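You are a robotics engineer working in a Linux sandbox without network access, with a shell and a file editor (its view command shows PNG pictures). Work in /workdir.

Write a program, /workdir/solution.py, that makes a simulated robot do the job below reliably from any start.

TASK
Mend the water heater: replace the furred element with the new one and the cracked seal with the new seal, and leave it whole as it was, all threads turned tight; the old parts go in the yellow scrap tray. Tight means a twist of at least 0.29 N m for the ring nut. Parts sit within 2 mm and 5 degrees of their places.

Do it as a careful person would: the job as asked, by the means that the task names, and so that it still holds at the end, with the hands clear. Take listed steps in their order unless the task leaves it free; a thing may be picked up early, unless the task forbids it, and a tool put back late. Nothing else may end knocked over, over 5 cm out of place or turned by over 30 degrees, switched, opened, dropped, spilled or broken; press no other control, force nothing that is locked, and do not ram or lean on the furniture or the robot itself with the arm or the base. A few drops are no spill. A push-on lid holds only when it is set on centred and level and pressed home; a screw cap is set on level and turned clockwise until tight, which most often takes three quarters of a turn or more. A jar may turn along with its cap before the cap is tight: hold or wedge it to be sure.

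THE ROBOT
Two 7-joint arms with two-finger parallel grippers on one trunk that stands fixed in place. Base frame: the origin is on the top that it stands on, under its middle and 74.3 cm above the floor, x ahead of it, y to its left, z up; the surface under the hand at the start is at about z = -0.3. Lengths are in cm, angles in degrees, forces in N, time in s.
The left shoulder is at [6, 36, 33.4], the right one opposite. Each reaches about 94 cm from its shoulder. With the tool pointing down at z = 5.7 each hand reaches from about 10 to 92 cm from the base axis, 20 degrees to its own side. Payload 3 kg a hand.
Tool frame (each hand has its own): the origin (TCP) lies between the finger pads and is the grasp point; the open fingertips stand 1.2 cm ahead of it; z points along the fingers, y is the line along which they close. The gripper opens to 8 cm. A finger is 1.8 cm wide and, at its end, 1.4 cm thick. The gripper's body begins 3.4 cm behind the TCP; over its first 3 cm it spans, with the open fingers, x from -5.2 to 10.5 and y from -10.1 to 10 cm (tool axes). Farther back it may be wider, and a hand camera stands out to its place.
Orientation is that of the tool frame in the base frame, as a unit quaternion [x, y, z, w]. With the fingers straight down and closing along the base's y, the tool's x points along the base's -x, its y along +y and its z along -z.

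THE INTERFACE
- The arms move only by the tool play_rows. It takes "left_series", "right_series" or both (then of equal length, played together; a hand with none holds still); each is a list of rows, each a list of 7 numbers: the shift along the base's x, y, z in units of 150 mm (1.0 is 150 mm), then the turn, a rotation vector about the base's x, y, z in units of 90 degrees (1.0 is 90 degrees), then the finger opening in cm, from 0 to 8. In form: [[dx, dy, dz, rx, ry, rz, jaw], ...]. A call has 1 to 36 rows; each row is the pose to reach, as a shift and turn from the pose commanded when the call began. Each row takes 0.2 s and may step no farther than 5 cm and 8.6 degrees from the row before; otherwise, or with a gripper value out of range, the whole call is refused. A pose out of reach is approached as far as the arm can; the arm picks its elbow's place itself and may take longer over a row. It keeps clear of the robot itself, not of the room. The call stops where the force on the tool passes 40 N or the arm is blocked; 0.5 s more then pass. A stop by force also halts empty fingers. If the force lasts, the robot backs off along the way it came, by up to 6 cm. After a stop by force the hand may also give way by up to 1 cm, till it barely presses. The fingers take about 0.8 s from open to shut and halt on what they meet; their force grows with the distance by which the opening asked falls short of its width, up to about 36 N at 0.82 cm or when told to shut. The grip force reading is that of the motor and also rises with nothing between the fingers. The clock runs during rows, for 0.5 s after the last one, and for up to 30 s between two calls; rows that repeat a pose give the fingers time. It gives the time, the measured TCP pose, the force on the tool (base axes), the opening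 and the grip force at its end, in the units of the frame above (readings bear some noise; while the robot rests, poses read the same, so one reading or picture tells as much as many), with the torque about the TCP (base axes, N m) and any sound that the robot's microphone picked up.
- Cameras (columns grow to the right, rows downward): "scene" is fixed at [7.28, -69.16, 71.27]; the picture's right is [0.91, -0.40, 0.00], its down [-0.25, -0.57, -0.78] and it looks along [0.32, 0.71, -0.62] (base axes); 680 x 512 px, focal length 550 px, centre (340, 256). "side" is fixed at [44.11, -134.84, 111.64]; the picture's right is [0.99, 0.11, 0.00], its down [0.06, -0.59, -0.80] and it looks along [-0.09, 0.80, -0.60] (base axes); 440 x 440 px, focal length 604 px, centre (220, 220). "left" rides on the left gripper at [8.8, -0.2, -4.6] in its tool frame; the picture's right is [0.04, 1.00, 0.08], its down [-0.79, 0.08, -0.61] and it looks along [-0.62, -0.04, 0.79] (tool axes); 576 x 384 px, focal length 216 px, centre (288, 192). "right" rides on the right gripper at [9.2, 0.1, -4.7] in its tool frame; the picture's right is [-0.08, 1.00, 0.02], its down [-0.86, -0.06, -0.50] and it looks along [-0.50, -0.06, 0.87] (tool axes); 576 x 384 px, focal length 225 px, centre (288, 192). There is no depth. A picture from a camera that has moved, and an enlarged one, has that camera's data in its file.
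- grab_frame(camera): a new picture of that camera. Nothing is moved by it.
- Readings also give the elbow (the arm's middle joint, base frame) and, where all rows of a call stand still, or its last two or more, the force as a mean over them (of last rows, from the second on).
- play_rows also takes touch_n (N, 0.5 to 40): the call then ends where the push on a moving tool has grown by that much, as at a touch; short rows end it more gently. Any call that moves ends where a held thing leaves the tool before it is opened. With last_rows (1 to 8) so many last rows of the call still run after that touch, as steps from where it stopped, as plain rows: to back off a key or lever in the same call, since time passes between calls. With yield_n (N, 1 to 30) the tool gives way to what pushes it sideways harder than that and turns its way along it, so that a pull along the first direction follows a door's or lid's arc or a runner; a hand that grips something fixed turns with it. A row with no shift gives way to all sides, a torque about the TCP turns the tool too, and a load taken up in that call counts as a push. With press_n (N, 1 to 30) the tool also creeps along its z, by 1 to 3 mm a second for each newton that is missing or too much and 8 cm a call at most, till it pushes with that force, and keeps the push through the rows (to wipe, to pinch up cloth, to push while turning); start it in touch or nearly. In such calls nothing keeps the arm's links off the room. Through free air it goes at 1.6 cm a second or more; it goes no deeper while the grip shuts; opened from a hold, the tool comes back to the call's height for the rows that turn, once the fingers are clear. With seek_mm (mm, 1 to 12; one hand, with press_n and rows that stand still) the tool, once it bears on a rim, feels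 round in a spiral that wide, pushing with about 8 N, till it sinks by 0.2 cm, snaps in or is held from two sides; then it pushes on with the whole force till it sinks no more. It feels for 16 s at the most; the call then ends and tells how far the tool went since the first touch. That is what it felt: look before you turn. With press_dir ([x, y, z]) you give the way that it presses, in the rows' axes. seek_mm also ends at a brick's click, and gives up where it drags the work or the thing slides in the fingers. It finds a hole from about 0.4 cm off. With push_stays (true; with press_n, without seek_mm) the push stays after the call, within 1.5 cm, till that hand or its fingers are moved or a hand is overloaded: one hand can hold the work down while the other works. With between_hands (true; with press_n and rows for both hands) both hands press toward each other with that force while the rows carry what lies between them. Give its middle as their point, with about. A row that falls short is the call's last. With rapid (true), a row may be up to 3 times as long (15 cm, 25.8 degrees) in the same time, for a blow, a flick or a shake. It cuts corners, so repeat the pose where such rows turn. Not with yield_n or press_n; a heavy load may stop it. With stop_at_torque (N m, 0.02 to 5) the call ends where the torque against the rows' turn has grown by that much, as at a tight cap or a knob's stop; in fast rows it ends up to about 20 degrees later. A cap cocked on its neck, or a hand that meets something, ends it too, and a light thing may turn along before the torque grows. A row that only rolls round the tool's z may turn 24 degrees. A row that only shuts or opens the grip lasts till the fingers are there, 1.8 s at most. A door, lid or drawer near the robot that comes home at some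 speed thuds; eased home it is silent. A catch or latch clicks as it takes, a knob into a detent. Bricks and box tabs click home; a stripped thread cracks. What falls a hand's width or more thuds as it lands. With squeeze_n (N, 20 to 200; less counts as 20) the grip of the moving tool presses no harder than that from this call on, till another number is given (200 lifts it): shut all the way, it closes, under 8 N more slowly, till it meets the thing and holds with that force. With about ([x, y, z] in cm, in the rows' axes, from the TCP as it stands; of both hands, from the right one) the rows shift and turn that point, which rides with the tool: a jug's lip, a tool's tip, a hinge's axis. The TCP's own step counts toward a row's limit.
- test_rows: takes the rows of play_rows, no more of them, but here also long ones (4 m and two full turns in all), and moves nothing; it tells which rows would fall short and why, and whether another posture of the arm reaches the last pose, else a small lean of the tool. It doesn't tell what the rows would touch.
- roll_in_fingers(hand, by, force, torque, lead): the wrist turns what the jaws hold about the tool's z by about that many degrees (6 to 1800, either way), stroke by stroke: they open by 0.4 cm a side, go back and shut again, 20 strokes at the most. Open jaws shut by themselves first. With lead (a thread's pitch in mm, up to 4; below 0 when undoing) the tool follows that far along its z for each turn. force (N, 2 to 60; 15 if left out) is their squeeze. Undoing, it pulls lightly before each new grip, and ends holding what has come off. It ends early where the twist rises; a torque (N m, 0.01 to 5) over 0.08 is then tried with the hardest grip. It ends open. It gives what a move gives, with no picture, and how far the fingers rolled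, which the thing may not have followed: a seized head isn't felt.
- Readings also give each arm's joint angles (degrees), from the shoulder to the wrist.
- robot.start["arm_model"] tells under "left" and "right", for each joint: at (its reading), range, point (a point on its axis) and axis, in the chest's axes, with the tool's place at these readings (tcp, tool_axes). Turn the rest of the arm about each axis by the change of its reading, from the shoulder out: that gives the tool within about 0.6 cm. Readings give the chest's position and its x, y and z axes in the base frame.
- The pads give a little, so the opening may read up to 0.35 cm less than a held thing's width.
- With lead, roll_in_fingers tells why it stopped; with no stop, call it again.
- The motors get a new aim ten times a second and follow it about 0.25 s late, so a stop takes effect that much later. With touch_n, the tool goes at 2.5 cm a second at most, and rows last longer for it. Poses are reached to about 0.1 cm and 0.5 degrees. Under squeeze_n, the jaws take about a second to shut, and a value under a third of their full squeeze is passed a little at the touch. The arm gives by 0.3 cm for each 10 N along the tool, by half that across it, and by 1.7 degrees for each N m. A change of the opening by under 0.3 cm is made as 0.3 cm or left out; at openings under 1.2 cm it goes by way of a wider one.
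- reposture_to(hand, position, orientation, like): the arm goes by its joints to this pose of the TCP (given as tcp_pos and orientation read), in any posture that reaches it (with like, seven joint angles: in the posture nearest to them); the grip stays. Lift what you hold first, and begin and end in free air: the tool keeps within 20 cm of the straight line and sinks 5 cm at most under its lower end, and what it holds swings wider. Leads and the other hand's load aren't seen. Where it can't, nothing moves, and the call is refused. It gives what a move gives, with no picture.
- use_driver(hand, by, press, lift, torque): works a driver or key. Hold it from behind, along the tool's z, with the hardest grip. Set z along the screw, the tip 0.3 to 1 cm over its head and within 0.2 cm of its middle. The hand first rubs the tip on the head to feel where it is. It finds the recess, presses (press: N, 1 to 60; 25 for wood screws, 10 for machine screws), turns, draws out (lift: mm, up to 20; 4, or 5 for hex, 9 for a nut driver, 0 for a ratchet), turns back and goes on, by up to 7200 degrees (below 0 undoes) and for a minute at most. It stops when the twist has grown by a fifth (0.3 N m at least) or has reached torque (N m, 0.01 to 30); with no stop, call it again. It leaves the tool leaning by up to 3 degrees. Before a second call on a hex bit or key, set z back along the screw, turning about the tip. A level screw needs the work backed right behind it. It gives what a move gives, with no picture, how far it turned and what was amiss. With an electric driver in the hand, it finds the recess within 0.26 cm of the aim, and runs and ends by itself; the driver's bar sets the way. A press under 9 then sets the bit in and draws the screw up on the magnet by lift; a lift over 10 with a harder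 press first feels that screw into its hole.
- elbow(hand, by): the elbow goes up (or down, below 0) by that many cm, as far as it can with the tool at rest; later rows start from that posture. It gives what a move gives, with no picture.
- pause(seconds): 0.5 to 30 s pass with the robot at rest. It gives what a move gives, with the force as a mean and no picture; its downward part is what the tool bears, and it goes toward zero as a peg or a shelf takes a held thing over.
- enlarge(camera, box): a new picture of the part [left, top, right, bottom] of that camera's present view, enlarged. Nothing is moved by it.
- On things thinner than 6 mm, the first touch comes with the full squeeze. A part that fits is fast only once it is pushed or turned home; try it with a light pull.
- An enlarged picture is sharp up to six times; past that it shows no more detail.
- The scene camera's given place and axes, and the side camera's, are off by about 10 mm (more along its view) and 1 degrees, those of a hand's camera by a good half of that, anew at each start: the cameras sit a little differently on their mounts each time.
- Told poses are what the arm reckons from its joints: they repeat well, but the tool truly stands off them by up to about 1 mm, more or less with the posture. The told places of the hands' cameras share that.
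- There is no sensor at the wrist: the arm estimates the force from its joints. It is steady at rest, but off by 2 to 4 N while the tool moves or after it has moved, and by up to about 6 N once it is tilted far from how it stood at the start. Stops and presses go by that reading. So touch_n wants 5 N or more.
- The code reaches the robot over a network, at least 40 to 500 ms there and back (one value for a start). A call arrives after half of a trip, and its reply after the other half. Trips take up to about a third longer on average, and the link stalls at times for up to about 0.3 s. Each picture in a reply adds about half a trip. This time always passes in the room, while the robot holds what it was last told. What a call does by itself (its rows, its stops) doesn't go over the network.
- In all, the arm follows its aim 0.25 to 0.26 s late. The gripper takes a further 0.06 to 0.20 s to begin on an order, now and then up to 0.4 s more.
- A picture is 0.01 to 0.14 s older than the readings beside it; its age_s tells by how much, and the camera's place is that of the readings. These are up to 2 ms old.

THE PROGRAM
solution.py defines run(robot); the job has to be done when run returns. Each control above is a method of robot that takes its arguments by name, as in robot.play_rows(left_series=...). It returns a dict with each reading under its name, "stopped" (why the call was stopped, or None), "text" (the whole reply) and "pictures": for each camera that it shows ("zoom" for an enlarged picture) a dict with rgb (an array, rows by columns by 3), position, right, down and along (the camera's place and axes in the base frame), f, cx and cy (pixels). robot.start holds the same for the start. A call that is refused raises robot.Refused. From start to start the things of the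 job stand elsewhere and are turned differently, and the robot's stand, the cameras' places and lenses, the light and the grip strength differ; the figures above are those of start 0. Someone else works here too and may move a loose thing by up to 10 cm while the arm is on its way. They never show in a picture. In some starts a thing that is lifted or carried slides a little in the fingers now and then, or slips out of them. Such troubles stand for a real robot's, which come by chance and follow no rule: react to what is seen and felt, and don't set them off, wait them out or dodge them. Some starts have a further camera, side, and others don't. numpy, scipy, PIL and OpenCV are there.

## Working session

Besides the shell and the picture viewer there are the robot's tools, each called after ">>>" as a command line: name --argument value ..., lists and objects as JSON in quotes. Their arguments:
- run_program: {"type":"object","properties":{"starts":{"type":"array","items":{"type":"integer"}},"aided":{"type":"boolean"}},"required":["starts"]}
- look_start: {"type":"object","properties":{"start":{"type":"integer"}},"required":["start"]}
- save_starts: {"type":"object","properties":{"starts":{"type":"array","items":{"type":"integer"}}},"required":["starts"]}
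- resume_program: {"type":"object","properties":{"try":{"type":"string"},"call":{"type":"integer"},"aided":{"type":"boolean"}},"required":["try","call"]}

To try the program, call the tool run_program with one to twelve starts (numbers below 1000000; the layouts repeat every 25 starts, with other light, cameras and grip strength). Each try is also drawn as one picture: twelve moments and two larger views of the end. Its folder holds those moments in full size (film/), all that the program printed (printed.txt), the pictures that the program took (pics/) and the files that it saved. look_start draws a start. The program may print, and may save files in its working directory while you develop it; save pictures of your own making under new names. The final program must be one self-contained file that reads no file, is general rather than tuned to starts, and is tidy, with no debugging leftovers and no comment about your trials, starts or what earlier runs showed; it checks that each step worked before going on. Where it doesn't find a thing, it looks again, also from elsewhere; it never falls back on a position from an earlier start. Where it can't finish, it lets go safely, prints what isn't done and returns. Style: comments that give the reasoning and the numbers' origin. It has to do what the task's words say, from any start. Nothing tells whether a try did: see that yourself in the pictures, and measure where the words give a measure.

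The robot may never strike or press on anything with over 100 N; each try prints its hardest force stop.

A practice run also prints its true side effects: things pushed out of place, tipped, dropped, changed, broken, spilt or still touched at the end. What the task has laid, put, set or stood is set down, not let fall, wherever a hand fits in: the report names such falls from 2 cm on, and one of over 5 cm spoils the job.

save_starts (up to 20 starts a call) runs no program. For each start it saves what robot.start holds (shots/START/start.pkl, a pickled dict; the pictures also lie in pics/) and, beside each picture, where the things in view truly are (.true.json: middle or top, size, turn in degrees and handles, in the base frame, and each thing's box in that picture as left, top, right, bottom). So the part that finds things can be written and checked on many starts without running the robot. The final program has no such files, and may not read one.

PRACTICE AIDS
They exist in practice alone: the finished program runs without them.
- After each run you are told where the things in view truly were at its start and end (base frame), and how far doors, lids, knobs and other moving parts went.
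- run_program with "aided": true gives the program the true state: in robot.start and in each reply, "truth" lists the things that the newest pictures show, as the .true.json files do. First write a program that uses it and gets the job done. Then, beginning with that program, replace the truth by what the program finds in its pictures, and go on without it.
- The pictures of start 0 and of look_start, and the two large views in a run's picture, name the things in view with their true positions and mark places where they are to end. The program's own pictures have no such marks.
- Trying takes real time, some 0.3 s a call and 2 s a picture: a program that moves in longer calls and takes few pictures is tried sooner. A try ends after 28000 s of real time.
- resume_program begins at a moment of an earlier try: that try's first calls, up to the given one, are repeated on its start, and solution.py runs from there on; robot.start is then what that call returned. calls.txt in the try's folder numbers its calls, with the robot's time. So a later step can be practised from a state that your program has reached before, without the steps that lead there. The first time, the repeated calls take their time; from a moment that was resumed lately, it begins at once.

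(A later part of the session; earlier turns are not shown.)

```bash
cd /workdir; wc -l dev/src/*; cat dev/src/f_pilot.py
```

```text
   139 dev/src/a_geom.py
   220 dev/src/b_motion.py
   267 dev/src/c_vision.py
    63 dev/src/d_things.py
    49 dev/src/dev_head.py
     9 dev/src/dev_tail.py
   292 dev/src/e_bench.py
   330 dev/src/f_pilot.py
   375 dev/src/g_job.py
   222 dev/src/stub_job.py
     1 dev/src/stub_known.py
  1967 total


# ----------------------------------------------------------------------------
# Getting about. One arm works at a time, with the other raised out of its way.
# That is the right arm wherever it can reach, since the wall cramps the left.
# ----------------------------------------------------------------------------

SKY = 38.0         # a hand at this height clears the leaflet, the tallest thing on the bench
HUB = (35.0, 0.0)  # midway between the arms, the mast and the leaflet, a hand has room to turn round
FOREARM = 5.4      # its radius
# Margins to keep: a part and what it rests on are measured to a millimetre, the rest to about half a centimetre.
NARROW, AMPLE = 0.1, 0.6

# A way to grip a part or to set it down: the poses that the tool and the part then have.
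Choice = namedtuple('Choice', 'cost arm tool place label')


class Pilot:
    """Chooses where a hand can work without touching anything, and takes it there."""

    def __init__(self, robot, bench):
        self.bench = bench
        self.arms = [Arm(robot, 'right'), Arm(robot, 'left')]
        self.load, self.in_hand = None, None  # the part that the hand holds, and its pose in the tool frame
        self.tried = []                       # the tool poses from which the present step has been attempted

    def use(self, arm):
        """Makes an arm the working one. The other points ahead, above the working wrist's highest reach."""
        for other in self.arms:
            if other is not arm and not other.parked:
                other.rise(max(0, SKY - other.pose[2, 3]), pace=4)
                other.move(self.ready_pose(other), pace=4)
                other.straighten()
                other.move(pointing_down(other.shoulder + (40, 0, 50), tilt=-70), pace=4)
                other.parked = True
        if arm.parked:
            arm.parked = False
            arm.move(self.ready_pose(arm), pace=4)
        self.arm = arm

    @staticmethod
    def ready_pose(arm):
        """Straight ahead of the shoulder, so that the elbow stays in line as it folds back to park."""
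        return pointing_down((arm.shoulder[0] + 44, 0.9 * arm.shoulder[1], SKY))

    def obstacles(self, arm, without):
        """The bench, all on it, and the shoulders: the working one swings about, the idle one lies across."""
        shoulders = [(Solid.drum(13, -12, 12) if other is arm else Solid.box((-7, -12.5, -12), (7, 12.5, 27)))
                     .at(shift(other.shoulder)) for other in self.arms]
        return [Solid([Z], [self.bench.level]), SIDE_WALL] + self.bench.solids(without) + shoulders

    def crowding(self, part, choice, margin, forearm, solids):
        """What it costs to work so near to things; infinite where the hand would come within a margin of one."""
        arm, tool = choice.arm, choice.tool
        middle = carry(choice.place, part.middle * Z)
        hand, fingers = carry(tool, arm.body_points), carry(tool, arm.finger_points(part.opening))
        groups = [np.r_[hand, hand[::2] + HOVER * Z], fingers, fingers + 0.7 * Z, forearm,
                  np.linspace(place_of(tool @ arm.mount) + CLOSE * Z, middle + Z, 30),
                  np.r_[np.linspace(middle - 15 * Z, middle + 15 * Z, 120),
                        np.linspace(place_of(choice.place), 2 * middle - place_of(choice.place), 40)]]
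        distances = np.array([solid.distance(np.concatenate(groups)) for solid in solids])
        starts = np.cumsum([0] + [len(group) for group in groups[:-1]])
        body, tips, flanks, links, sight, core = np.minimum.reduceat(distances, starts, axis=1).T
        apart = core > 0  # neither the part itself nor what it rests on
        if min(body.min(), tips.min()) < NARROW or body[apart].min() < margin or links.min() < FOREARM + margin:
            return np.inf
        return (3 * max(0, 3 - body[apart].min()) ** 2 + 20 * max(0, 0.9 - flanks[apart].min()) ** 2
                + 15 * (sight[apart].min() < 0))

    def staleness(self, tool):
        """What has gone wrong from one pose is better tried with the hand turned, and better still elsewhere."""
        near = [pose for pose in self.tried if length(place_of(pose - tool)) < 6]
        return sum(3 + 3 * (length(turn_between(pose, tool)) < 25) for pose in near)

    def rank(self, part, choices, margin=AMPLE):
        """Yields the choices that are in reach and clear, the best first."""
        queue = []
        for arm in self.arms:
            own = [choice for choice in choices if choice.arm is arm]
            if not own:
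                continue
            solids = self.obstacles(arm, part if isinstance(part, Seal) else self.load)  # a finger goes inside a seal
            for choice, joints, forearm, spare in zip(own, *arm.postures([choice.tool for choice in own])):
                roll = abs(joints[6] - arm.joint_ranges[6].mean())
                if spare > 2:  # of the wrist's 165 degrees each way, the controller's choice of elbow may take 30
                    strain = 0.5 * max(0, 20 - spare) + roll / 100 + max(0, roll - 130) + 15 * (arm.name == 'left')
                    cost = choice.cost + strain + self.staleness(choice.tool)
                    queue.append((cost, len(queue), choice, (forearm, solids)))
        heapq.heapify(queue)
        while queue:  # clearances take time, so they are worked out only for choices that come to the top
            cost, order, choice, unchecked = heapq.heappop(queue)
            if unchecked:
                heapq.heappush(queue, (cost + self.crowding(part, choice, margin, *unchecked), order, choice, None))
            elif cost < np.inf:
                yield choice._replace(cost=cost)

    def placings(self, part, arm, in_hand, places):
        """Yields the ways for an arm that holds a part so to set it on one of the places, the best first."""
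        grip = np.linalg.inv(in_hand)
        # Where it is to lean or lie, it is turned about its axis till the fingers close level.
        spins = [turn((side - heading(grip[:, 1])) * Z) for side in (-90, 90)]
        places = [(cost, place @ spin) for cost, place in places for spin in (spins if lean(place) > 5 else [np.eye(4)])]
        choices = [Choice(cost, arm, place @ grip, place, None) for cost, place in places]
        return self.rank(part, [choice for choice in choices if lean(choice.tool) > 105])

    def pickings(self, part, places, margin):
        """Yields the ways to grip a part from which the same hand can set it on one of the places."""
        choices = [Choice(cost, arm, tool, part.pose, label) for cost, label, tool in part.grasps() for arm in self.arms]
        leads_there = {}
        for choice in self.rank(part, choices, margin):
            key = choice.arm, choice.label
            if key not in leads_there:
                in_hand = np.linalg.inv(choice.tool) @ part.pose
                leads_there[key] = any(self.placings(part, choice.arm, in_hand, places))
            if leads_there[key]:
                yield choice

    def bulk(self):
        """Points all over the hand and its load, in the tool frame, and how low the load would hang if it swung."""
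        held = carry(self.in_hand, self.load.hull) if self.load else np.zeros((1, 3))
        return np.r_[self.arm.body_points, self.arm.finger_points(self.arm.jaw), held], length(held[:, ::2]).max()

    def room(self, poses):
        """For each tool pose, how near the hand, its load or the forearm comes to anything."""
        points = self.bulk()[0]
        hands, forearms = np.array([carry(pose, points) for pose in poses]), self.arm.postures(poses)[1]
        return np.min([solid.distance(hands).min(axis=1) for solid in self.obstacles(self.arm, self.load)]
                      + [solid.distance(forearms).min(axis=1) - FOREARM for solid in self.bench.solids(self.load)], axis=0)

    def low_crossings(self, goal):
        """Yields the poses of ways that carry the load low over the bare bench, where it does least harm
        if it slips. The hand turns all along the way, or else only in its second or its first half."""
        arm, bench = self.arm, self.bench
        points, hang = self.bulk()
        solids = [Solid([Z], [bench.level + 2])] + bench.solids(self.load)  # with the margin, it clears a tray anywhere
        track = bench.bare_track(self.load, place_of(arm.pose), place_of(goal), arm.shoulder)
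        marks = np.r_[0, np.cumsum(length(np.diff(track, axis=0)))]
        turning = [arm.pose] + arm.path(arm.pose, goal, 2.5, least=int(marks[-1] / 2.5) + 1)
        for poses in map(np.array, (turning, [arm.pose] * len(turning) + turning, turning + [goal] * len(turning))):
            for axis in (0, 1):
                poses[:, axis, 3] = np.interp(np.linspace(0, marks[-1], len(poses)), marks, track[:, axis])
            hands = np.array([np.r_[carry(pose, points), [place_of(pose) - hang * Z]] for pose in poses])
            heights = poses[:, 2, 3] + np.max([solid.rise_over(hands, 2.5).max(axis=1) for solid in solids], axis=0)
            rows_apart = np.abs(np.arange(len(poses))[:, None] - np.arange(len(poses)))
            poses[:, 2, 3] = (heights - 3 * np.maximum(0, rows_apart - 1)).max(axis=1)  # a row early, 3 cm a row
            if heights.max() < SKY:
                yield list(poses)

    def high_crossings(self, goal):
        """Yields the poses of level ways from over the tool's place to over a goal, the lowest first."""
        arm, bench = self.arm, self.bench
        points, hang = self.bulk()
        hang = max(hang, *(pose[2, 3] - carry(pose, points)[:, 2].min() for pose in (arm.pose, goal)))
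        # From the height of a standing element, which someone may have moved into the way, to over the leaflet.
        for by_hub, height in itertools.product((False, True), bench.level + hang + np.arange(14.5, 36, 3.5)):
            first, last = (shift(max(0, height - pose[2, 3]) * Z) @ pose for pose in (arm.pose, goal))
            hub = np.r_[HUB, max(first[2, 3], last[2, 3])]
            stops = [first, *(shift(hub - place_of(pose)) @ pose for pose in (first, last) if by_hub), last]
            yield [first] + [pose for leg in zip(stops, stops[1:]) for pose in arm.path(*leg, 2.5 if self.load else 4)]

    def routes(self, goal):
        """Yields ways to a pose: straight up, across, and straight down. The cramped ones come last."""
        arm, cramped = self.arm, []
        if length((goal - arm.pose)[:2, 3]) < 2 and length(turn_between(arm.pose, goal)) < 10:
            yield arm.path(arm.pose, goal, 2.5)
        wanted = np.clip(self.room([goal])[0] - 0.2, 0, 2)  # no way can be roomier than its end
        keep_low = self.load and all(thing.found for thing in self.bench.loose_things())
        for across in itertools.chain(self.low_crossings(goal) if keep_low else (), self.high_crossings(goal)):
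            route = arm.path(arm.pose, across[0], 2.5) + across[1:] + arm.path(across[-1], goal, 2.5)
            lack = np.maximum(0, wanted - self.room(across[::2]))
            if lack.any():
                cramped.append(((lack ** 3).sum(), route))
            else:
                if self.load: DBG('   route', len(cramped), len(route), [np.round(place_of(p)).astype(int).tolist() for p in route[::len(route) // 7 + 1]])  # DEV
                yield route
        for cost, route in sorted(cramped, key=lambda entry: entry[0]): DBG('   cramped', round(cost, 1), [np.round(place_of(p)).astype(int).tolist() for p in route[::len(route) // 7 + 1]]); break  # DEV
        yield from (route for _, route in sorted(cramped, key=lambda entry: entry[0]))

    def travel(self, tool, height=0.0):
        """Goes to a height over a tool pose. Returns False if the robot says that it cannot get there and down."""
        above = shift(height * Z) @ tool
        for route in itertools.islice(self.routes(above), 3):
            if self.arm.can_follow(route + self.arm.path(above, tool, 3)):
                self.arm.follow(route)
                return True
        return False


# ----------------------------------------------------------------------------
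# Finding things
# ----------------------------------------------------------------------------

# Places of the right hand's camera, and yaws of its tool, from which it overlooks all that the arms
# reach. Between them the first four see every side of the heater and of the leaflet.
# The rest serve for looking again from elsewhere.
STATIONS = [((26, -16, 55), 0), ((26, 12, 55), 0), ((41, 14, 58), 180), ((54, -10, 52), 180),
            ((44, -30, 46), 120), ((40, 0, 46), 90), ((38, 18, 46), 30), ((22, 0, 42), 0)]


class Scout:
    """Finds things with the working hand's camera, and keeps what is known of the bench up to date."""

    def __init__(self, pilot, bench):
        self.pilot, self.bench = pilot, bench

    def tour(self):
        """Yields a whole picture from each station in reach. The camera looks 15 degrees off the vertical."""
        if not self.pilot.load:
            self.pilot.use(self.pilot.arms[0])
        arm = self.pilot.arm
        for place, yaw in STATIONS:
            tool = pointing_down((0, 0, 0), yaw, lean(arm.mount) - 15)
            if self.pilot.travel(shift(place - place_of(tool @ arm.mount)) @ tool):
                arm.straighten()
                yield look(arm)

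    def explore(self):
        """The first look round. The heater comes first, since it serves to calibrate the camera."""
        bench, views = self.bench, []
        self.pilot.arm.rise(max(0, SKY - self.pilot.arm.pose[2, 3]))  # nothing is known yet, so keep above it all
        for view in self.tour():
            views.append(view)
            if len(views) >= 4 and self.find_heater(views[-4:]):
                break
        else:
            raise GiveUp('the heater is nowhere to be seen')
        for thing in (bench.leaflet, bench.wall):
            self.find(thing, views)
        self.calibrate()
        self.survey(bench.loose_things(), views[1:4])

    def find_heater(self, views):
        heater, arm = self.bench.heater, self.pilot.arm
        poses, reach = next(self.bench.haunts(heater))
        fits = [self.fit_heater(pose, views, 1.5) for pose in sweep(heater.shape, poses, views, reach, heater.step)[:10]]
        sighting, camera_error = max(fits, key=lambda each: each[0].shares.mean())
        DBG('  heater', np.round([each[0].shares.mean() for each in fits], 2))  # DEV
        if sighting.shares.mean() > SEEN:
            heater.accept(sighting)
            arm.camera_error, self.bench.level = camera_error, heater.pose[2, 3]
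        return heater.found

    def fit_heater(self, pose, views, reach):
        """Fits the heater's pose and size, and how the camera truly sits: about 0.5 cm and 0.5 degrees off."""
        def guess(numbers):
            camera_error = self.pilot.arm.camera_error @ shift(numbers[7:10]) @ turn(numbers[10:])
            return nudged(pose, numbers), self.bench.heater.size * (1 + numbers[6]), camera_error

        def to_cameras(numbers):
            better, size, camera_error = guess(numbers)
            return np.linalg.inv([view.told @ camera_error for view in views]) @ better @ grown(size)

        spreads = (1, 1, 0.6, 0, 0, 5, 0.04, 0.4, 0.4, 0.7, 0.5, 0.5, 0.5)
        numbers, shares = fit(self.bench.heater_shape(), views, to_cameras, spreads, np.geomspace(reach, 0.1, 12))
        better, size, camera_error = guess(numbers)
        return Sighting(better, size, shares), camera_error

    def calibrate(self):
        """Looks at the heater from all round. It is bolted down, so the views agree on it only once
        the camera's seat is known. They come nearer as its place grows surer."""
        bench, arm, views = self.bench, self.pilot.arm, []
        for yaw, tilt, height in ((70, 10, 20), (-10, 25, 12), (120, 0, 7), (40, 0, 12), (-60, 0, 6),
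                                  (-100, 20, 20), (-130, -10, 9)):
            neck = carry(bench.heater.frame, SEAL_SEAT * Z)
            self.pilot.travel(pointing_down(neck + height * Z, arm.middle_yaw(neck) + np.sign(arm.easy_yaw) * yaw, tilt))
            views.append(look(arm, bench.heater_shape(), bench.heater.frame))
            if len(views) > 1:
                sighting, arm.camera_error = self.fit_heater(bench.heater.pose, views, 1.2)
                bench.heater.accept(sighting)
        if sighting.shares.mean() < SEEN:
            raise Setback('the views of the heater do not agree')
        arm.calibrated, bench.level = True, bench.heater.pose[2, 3]
        if not bench.parts:
            bench.stock()
            bench.old_element.find_pins(views)

    def survey(self, things, views=()):
        """Goes round the stations till each thing has been seen where it was or, once there are
        four views to search, found anew."""
        views, missing = list(views), list(things)
        for view in self.tour():
            views.append(view)
            missing = [thing for thing in missing if not (thing.found and thing.shows_in(view))]
            DBG('  survey', len(views), [thing.name for thing in missing])  # DEV
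            if len(views) >= 4:
                missing.sort(key=lambda thing: not thing.found)  # a dropped part must not claim its twin's place
                for thing in missing:
                    thing.found = False
                missing = [thing for thing in missing if not self.find(thing, views[-4:])]
            if not missing:
                return

    def find(self, thing, views):
        """Searches the views for a thing, away from all that is already found."""
        suspects = []
        for poses, reach in self.bench.haunts(thing):
            fresh = self.search(thing, views, poses, reach)
            DBG('  find', thing.name, reach, [(round(c, 2), np.round(place_of(s.pose)).tolist()) for c, s in sorted(fresh, key=lambda e: -e[0])[:3]])  # DEV
            suspects += fresh
            # The heater is so rich in edges that no match on it ends the search.
            if reach > 2 and any(score > (SEEN + SURE) / 2 for score, _ in fresh):
                break
        for score, sighting in sorted(suspects, key=lambda suspect: -suspect[0])[:3]:
            if isinstance(thing, Part) and score > LIKELY:
                self.confirm(thing, sighting, views)
            elif score > SEEN:
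                thing.accept(sighting)
            if thing.found:
                break
        return thing.found

    def search(self, thing, views, poses, reach):
        """Rows of score and sighting for the best matches within reach of the poses."""
        taken = self.bench.solids(without=thing) if reach > 2 else []
        frames = sweep(thing.shape, [pose @ grown(thing.size) for pose in poses], views, reach, thing.step, taken)
        sightings = [thing.measure(frame @ grown(1 / thing.size), views, 2.5 * thing.step) for frame in frames[:8]]
        return [(mostly(sighting.shares) - thing.doubt(sighting.pose, taken), sighting) for sighting in sightings
                if taken or sighting.pose[2, 3] > poses[0][2, 3] - 1]  # the bare neck looks like a seal sunk into it

    def confirm(self, part, sighting, views):
        """A part is small, so it takes an enlarged picture to be sure of it: from here, or else from
        where it showed best."""
        arm = self.pilot.arm
        for tool in (None, views[sighting.shares.argmax()].told @ np.linalg.inv(arm.mount)):
            if tool is None or (length(place_of(tool - arm.pose)) > 1 and self.pilot.travel(tool)):
                if part.locate(views + [self.bench.close_up(arm, part, sighting.pose)], [sighting.pose]):
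                    self.bench.settle(part)
                    return
        part.missed_at.append(place_of(sighting.pose))
```

```bash
cd /workdir; cat dev/src/g_job.py
```

```text
# ----------------------------------------------------------------------------
# The job
# ----------------------------------------------------------------------------

HOVER, CLOSE = 9.0, 3.5  # heights over a grip from which the part is measured: the two views lie 15 degrees apart
ATTEMPTS = 8             # for each step; turning a part upright takes up to three of them
STROKE = 220             # of the wrist's 330 degrees; the rest is left to the elbow's drift
PITCH, THREAD = 0.3, 1.1  # the neck's thread: the distance between its turns, and its length
TIGHT = 0.45             # N m: the 0.29 asked for, and half as much again for the reading's noise


class Job:
    def __init__(self, robot):
        self.robot = robot
        self.bench = Bench()
        self.pilot = Pilot(robot, self.bench)
        self.scout = Scout(self.pilot, self.bench)
        self.pin_yaw = 0.0  # how the old element's pins stood in the heater

    @property
    def arm(self):
        return self.pilot.arm

    def run(self):
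        bench = self.bench
        steps = [('find the heater and the parts', self.look_round),
                 ('take the ring nut off', lambda: self.transfer(bench.nut, self.bench_places)),
                 ('put the furred element in the tray', lambda: self.transfer(bench.old_element, self.tray_places)),
                 ('put the cracked seal in the tray', lambda: self.transfer(bench.old_seal, self.tray_places)),
                 ('fit the new seal', lambda: self.transfer(bench.new_seal, self.heater_places)),
                 ('fit the new element', lambda: self.transfer(bench.new_element, self.heater_places)),
                 ('screw the ring nut on tight', lambda: self.transfer(bench.nut, self.heater_places)),
                 ('see that the old parts are still in the tray', self.tidy_up)]
        del steps[:[n for n, _ in steps].index(STATE.get('step', steps[0][0]))]  # DEV
        try:
            while steps:
                self.persist(*steps[0])
                steps.pop(0)
            print('The heater is mended, and the old parts are in the tray.')
        except GiveUp as reason:
            print(f'Stopped: {reason}. Not done: ' + '; '.join(name for name, _ in steps) + '.')
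        self.withdraw()

    def persist(self, name, attempt):
        """Repeats an attempt at a step till it says that the step is done."""
        self.pilot.tried.clear()
        for _ in range(ATTEMPTS):
            DBG('==', name, 'call', STATE['n']); CHECKPOINT(self, name)  # DEV
            try:
                if attempt():
                    return
            except (Setback, self.robot.Refused, ValueError, cv2.error) as setback:  # the last two: a fit broke down
                if not isinstance(setback, Setback): print('Trying: CRASH', traceback.format_exc())  # DEV
                print(f'Trying again to {name}: {setback}.')
                self.recover()
        raise GiveUp(f'no attempt to {name} worked')

    def look_round(self):
        self.scout.explore()
        self.pin_yaw = turn_between(self.bench.heater.pose, self.bench.old_element.pose)[2]
        for thing in (self.bench.tray, self.bench.new_seal, self.bench.new_element):
            self.require(thing)  # better not to open the heater than to leave it open
        return True

    def tidy_up(self):
        bench = self.bench
        old_parts = [bench.old_element, bench.old_seal]
        if not self.pilot.load:
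            self.scout.survey([bench.tray] + old_parts)
        strays = [part for part in old_parts if part is self.pilot.load or not bench.in_tray(part)]
        if strays:
            self.transfer(self.pilot.load or strays[0], self.tray_places)
        return not strays

    @staticmethod
    def require(thing):
        if not thing.found:
            raise GiveUp(f'the {thing.name} is nowhere to be seen')

    def transfer(self, part, places):
        """Takes a part to one of its places or, where no single grip leads there, to a place on the
        bench from which the next attempt stands a better chance. Returns whether it has arrived."""
        goals = [places, self.bench_places, self.turning_places]
        if not self.pilot.load:
            self.scout.survey(self.bench.loose_things())
            self.require(part)
            if places == self.tray_places and self.bench.in_tray(part):
                return True
            self.pick(part, goals)
        self.measure_load()
        return self.put(part, goals) == places

    # -- where parts go: rows of cost and pose ---------------------------------

    def bench_places(self, part):
        return self.free_places(part, [tip for tip in part.STAGES if tip < 45])

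    def turning_places(self, part):
        return self.free_places(part, [tip for tip in part.STAGES if tip > 45])

    def makeshift_places(self, part):
        """Just as it hangs in the fingers, for want of anything better."""
        return self.free_places(part, [lean(self.arm.pose @ self.pilot.in_hand)])

    def free_places(self, part, tips):
        return self.bench.free_places(part, tips, [arm.shoulder for arm in self.pilot.arms])

    def ways_down(self, part, places):
        """The ways to set the held part on a kind of place, the best first. Where it is
        only laid down to be taken anew, it also counts how well it can then be stood up."""
        ways = self.pilot.placings(part, self.arm, self.pilot.in_hand, places(part))
        if places != self.turning_places:
            return ways
        upright = self.bench_places(part)

        def with_next_grip(way):
            part.pose = way.place
            return way.cost + next((grip.cost for grip in self.pilot.pickings(part, upright, AMPLE)), 100)

        return sorted(itertools.islice(ways, 80), key=with_next_grip)

    def tray_places(self, part):
        """An element stands taller than the gripper clears, so it has to leave room to put the seal in after it."""
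        bench = self.bench
        self.require(bench.tray)
        places = [place for tip in part.STAGES for place in bench.tray_places(part, tip)]
        if bench.old_seal not in bench.stack or part is bench.old_seal:
            return places
        _, height, aside = bench.old_seal.grips()[-1]
        in_hand = np.linalg.inv(pointing_down(height * Z) @ shift(aside * Y))
        ways = self.pilot.placings(bench.old_seal, self.arm, in_hand, bench.tray_places(bench.old_seal, 0))
        hands = [carry(way.tool, self.arm.body_points[::3])[:, :2] for way in itertools.islice(ways, 150)]
        if not hands:
            return places
        room = functools.cache(lambda x, y: length(np.array(hands) - (x, y)).min(axis=1).max())
        return [(cost + 5 * max(0, 5 - room(*pose[:2, 3].round(1))) ** 2, pose) for cost, pose in places]

    def heater_places(self, part):
        """The nut starts on top of its thread. The element's pins are to stand as the old ones did."""
        seat = shift(THREAD * part.scale * Z * isinstance(part, Nut)) @ self.bench.seat(part)
        held_element = isinstance(self.pilot.load, Element)  # its pins are found only as it is picked up
        return [(0, seat @ turn((self.pin_yaw + yaw) * Z)) for yaw in range(0, 360, 180 if held_element else 20)]

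    # -- picking up and setting down ---------------------------------------------

    def approach(self, choices, height):
        """Takes a hand to a height over the best choice that it can reach. Returns that choice, if any."""
        best = list(itertools.islice(choices, 20))
        for choice in sorted(best, key=lambda each: each.arm is not best[0].arm):
            self.pilot.use(choice.arm)
            if not choice.arm.calibrated:
                self.scout.calibrate()
            if self.pilot.travel(choice.tool, height):
                self.pilot.tried.append(choice.tool)
                DBG('  go', choice.arm.name, np.round(place_of(choice.tool), 1), [np.round(v) for v in choice.arm.yaw_and_swing(choice.tool)], 'cost %.1f' % choice.cost, choice.label and np.round(choice.label, 1))  # DEV
                return choice
        return None

    def pick(self, part, goals):
        """Grips a part so that it can go to the first possible kind of place, and lifts it free."""
        for margin, places in itertools.product((AMPLE, NARROW), goals):
            choice = self.approach(self.pilot.pickings(part, places(part), margin), HOVER)
            if choice:
                break
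        else:
            part.found = part in self.bench.stack  # a loose part is to be measured anew
            raise Setback(f'no hand can get at the {part.name}')
        arm, grip, views = self.arm, np.linalg.inv(choice.place) @ choice.tool, []
        arm.set_jaw(part.opening)
        for height in (HOVER, CLOSE):
            arm.move(shift(height * Z) @ part.pose @ grip, pace=2)
            views.append(self.bench.close_up(arm, part, part.pose))
            if not part.locate(views, [part.pose]):
                self.lose(part)
                raise Setback(f'the {part.name} is not where it was')
            if length(place_of(part.pose @ grip - choice.tool)) > 1 or length(turn_between(choice.place, part.pose)) > 8:
                raise Setback(f'the {part.name} lies otherwise than the grip was chosen for')
        if isinstance(part, Element) and lean(part.pose) < 10:
            tool = part.pose @ grip
            part.find_pins(views)
            grip = np.linalg.inv(part.pose) @ tool

        on_heater = length((part.pose - self.bench.seat(part))[:2, 3]) < 1
        if on_heater and isinstance(part, Nut):
            self.unscrew(part)
        else:
            tool = part.pose @ grip
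            if self.lower(tool, 0.5) > 0.3:
                raise Setback(f'the fingers met something on the way down to the {part.name}')
            self.shut_on(part)
        self.pilot.load, self.pilot.in_hand = part, np.linalg.inv(arm.pose) @ part.pose
        if part in self.bench.stack:
            self.bench.stack.remove(part)
        # A part that snags is let be rather than dragged: none of them weighs a quarter of this pull.
        if arm.rise(2 + part.SLEEVE * part.scale * on_heater, pace=0.5, touch_n=25):
            raise Setback(f'the {part.name} does not come free')

    def shut_on(self, part):
        self.arm.set_jaw(0)
        if not part.fills(self.arm.gap):
            raise Setback(f'the fingers shut to {self.arm.gap} cm, which is not the {part.name}')

    def measure_load(self):
        """Measures how the part now lies in the fingers: it may have slid, or swung about
        their closing line. Returns whether the picture was clear enough for that."""
        pilot, arm, part = self.pilot, self.arm, self.pilot.load
        if arm.gap < part.WIDTH / 2:
            raise Setback(f'the {part.name} has left the fingers')
        part.pose = arm.pose @ pilot.in_hand
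        swings = [arm.pose @ turn(angle * Y) @ pilot.in_hand for angle in range(-96, 97, 8)]
        seen = part.locate([self.bench.close_up(arm, part, part.pose)], [part.pose] + swings)
        DBG('   in hand', np.round(place_of(np.linalg.inv(arm.pose) @ part.pose - pilot.in_hand), 2), np.round(turn_between(pilot.in_hand, np.linalg.inv(arm.pose) @ part.pose), 1))  # DEV
        pilot.in_hand = np.linalg.inv(arm.pose) @ part.pose
        return seen

    def lower(self, tool, pace, beyond=0.0, slack=0.3):
        """Goes down to a tool pose, or beyond it, till something bears the hand. Returns the height left.

        The force reading jumps when the arm sets off, so a touch more than slack
        above the pose counts only when it comes again at the same height."""
        arm, last = self.arm, np.inf
        while True:
            touched = arm.move(shift(-beyond * Z) @ tool, pace, touch_n=TOUCH_N)
            left = arm.pose[2, 3] - tool[2, 3]
            DBG('   lower', touched, round(left, 2))  # DEV
            if not touched or left < slack or left > last - 0.2:
                return left
            last = left
            arm.move(shift((left + 0.5) * Z) @ tool)

    def put(self, part, goals):
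        """Sets the held part on the first kind of place that can be reached, and returns that kind."""
        pilot, arm, bench = self.pilot, self.arm, self.bench
        for places in goals + [self.makeshift_places]:
            depth = part.SLEEVE * part.scale if places == self.heater_places else 0
            heights = (depth + 3, depth + 0.7) if depth else (HOVER,)  # where it is measured: twice for the heater
            choice = self.approach(self.ways_down(part, places), heights[0])
            if choice:
                break
        else:
            raise GiveUp(f'there is no place to set the {part.name} down')
        if places == self.tray_places and not bench.tray.shows_in(look(arm)):
            before = bench.tray.pose
            self.scout.survey([bench.tray])
            if not (bench.tray.found and length(place_of(bench.tray.pose - before)) < 1 and pilot.travel(choice.tool, HOVER)):
                raise Setback('the tray has been moved')
        tool = choice.tool
        for height in heights:
            arm.move(shift(height * Z) @ tool, pace=2)
            if not self.measure_load() and depth:
                raise Setback(f'the {part.name} cannot be made out in the fingers')
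            tool = choice.place @ np.linalg.inv(pilot.in_hand)
            if length(place_of(tool - choice.tool)) > 1 or length(turn_between(choice.tool, tool)) > 8:
                raise Setback(f'the {part.name} has slid in the fingers')
        above = depth + 0.6 if depth else 3
        arm.move(shift(above * Z) @ tool)
        if above > 1 and self.lower(shift(0.6 * Z) @ tool, 0.3) > 0.3 or self.lower(tool, 0.12, beyond=0.8) > 0.35:
            raise Setback(f'the {part.name} caught on something on the way down')

        pilot.load, part.pose = None, choice.place
        if places == self.heater_places and isinstance(part, Nut):
            self.screw_down(part)
        self.let_go(part)
        view = bench.close_up(arm, part, part.pose)
        if not part.locate([view], [part.pose]):
            self.lose(part)
            raise Setback(f'the {part.name} did not stay where it was put')
        if places == self.heater_places:
            self.check_seat(part, view)
        return places

    def let_go(self, part):
        self.arm.set_jaw(part.opening)
        self.arm.rise(5, pace=1)

    def lose(self, part):
        part.found = False
        part.missed_at.append(place_of(part.pose))
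        if part in self.bench.stack:
            self.bench.stack.remove(part)

    def check_seat(self, part, view):
        """The task allows 2 mm and 5 degrees. Seal and element may ride a little higher till the nut draws them down."""
        if isinstance(part, Element):
            part.find_pins([view])
        seat = self.bench.seat(part) @ turn(self.pin_yaw * Z)
        neck = (SEAL_SEAT - part.SEAT) * part.scale * Z
        offset = carry(part.pose, neck) - carry(seat, neck)
        twist = wrap(turn_between(seat, part.pose)[2], 180) * isinstance(part, Element)
        DBG('  seat', part.name, np.round(offset, 2), 'lean %.1f twist %.1f' % (lean(part.pose), twist))  # DEV
        if (length(offset[:2]) > 0.2 or offset[2] > (0.2 if isinstance(part, Nut) else 0.35)
                or lean(part.pose) > 6 or abs(twist) > 3):
            raise Setback(f'the {part.name} does not sit right')
        self.bench.stack.append(part)

    # -- the ring nut ------------------------------------------------------------

    def regrip(self, nut, yaw):
        """Takes a new grip on the nut, turned by yaw from the middle of the wrist's range."""
        place = np.r_[self.bench.heater.pose[:2, 3], nut.pose[2, 3] + nut.grips()[0][1]]
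        tool = pointing_down(place, self.arm.middle_yaw(place) + yaw)
        self.arm.set_jaw(nut.opening)
        self.arm.move(shift((self.arm.pose[2, 3] - place[2]) * Z) @ tool)
        self.arm.move(tool, pace=1)
        self.shut_on(nut)

    def twist(self, nut, angle, pace, **options):
        """Turns the gripped nut along its thread. Returns whether a torque that was asked for stopped it."""
        before = self.arm.yaw_and_swing(self.arm.pose)[0]
        stopped = self.arm.roll(angle, pace, PITCH, **options)
        rise = nut.pose[2, 3] - self.bench.seat(nut)[2, 3] + PITCH * (self.arm.yaw_and_swing(self.arm.pose)[0] - before) / 360
        nut.pose = shift(np.clip(rise, 0, THREAD * nut.scale) * Z) @ self.bench.seat(nut)
        return stopped

    def unscrew(self, nut):
        """Turns the nut anticlockwise, stroke by stroke, till it follows a light pull. Ends holding it."""
        for _ in range(2 * int(THREAD / PITCH * 360 / STROKE + 1)):  # twice what the thread takes
            with contextlib.suppress(Overload):  # an arm that grips a fixed thing may shudder; a new grip ends it
                self.regrip(nut, -STROKE / 2)
                self.twist(nut, STROKE, 12)
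                if not self.arm.rise(0.8, pace=0.1, touch_n=8):
                    nut.pose = shift(0.8 * Z) @ nut.pose
                    return
        raise Setback('the ring nut does not come off')

    def screw_down(self, nut):
        """Turns the nut clockwise till it has stopped the hand three times running. A fast stroke
        is also stopped by the jolt of setting off, so only slow turns from a new grip prove it tight."""
        arm, refusals, yaw = self.arm, 0, -STROKE / 2
        for _ in range(40):
            if yaw < 20 - STROKE / 2:
                yaw = STROKE / 2
            with contextlib.suppress(Overload):
                self.regrip(nut, yaw)
                if refusals:
                    stopped = self.twist(nut, -15, 1.5, stop_at_torque=TIGHT)
                else:
                    stopped = self.twist(nut, -STROKE / 2 - yaw, 7, stop_at_torque=0.35)
                refusals = refusals + 1 if stopped else 0
            if refusals == 3:
                return
            yaw = arm.yaw_and_swing(arm.pose)[0] - arm.middle_yaw(place_of(arm.pose))
        raise Setback('the ring nut does not come tight')

    # -- when something has gone wrong ---------------------------------------------

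    def recover(self):
        """Gets the hand clear after a setback, and notes a part that it has lost."""
        pilot, arm = self.pilot, self.arm
        arm.read(self.robot.pause(seconds=2))  # what has fallen comes to rest
        if pilot.load and arm.gap < 0.5 * pilot.load.WIDTH:
            pilot.load.pose = arm.pose @ pilot.in_hand
            self.lose(pilot.load)
            pilot.load = None
        with contextlib.suppress(Setback):  # the next attempt starts from wherever the hand has got to
            if not pilot.load:
                arm.set_jaw(max(arm.jaw, arm.gap + 1))
            arm.rise(np.clip(self.bench.level + 25 - arm.pose[2, 3], 0, 10), pace=1)

    def withdraw(self):
        """Sets down by touch whatever is still held, and lifts the hand clear."""
        pilot, arm, part = self.pilot, self.arm, self.pilot.load
        with contextlib.suppress(Setback):
            if part:
                places = self.bench_places(part) + self.turning_places(part) + self.makeshift_places(part)
                self.approach(pilot.placings(part, arm, pilot.in_hand, places), HOVER)
                self.lower(shift((self.bench.level - arm.pose[2, 3]) * Z) @ arm.pose, 0.3)
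                self.let_go(part)
            arm.rise(max(0, self.bench.level + 35 - arm.pose[2, 3]))


def run(robot):
    Job(robot).run()
```

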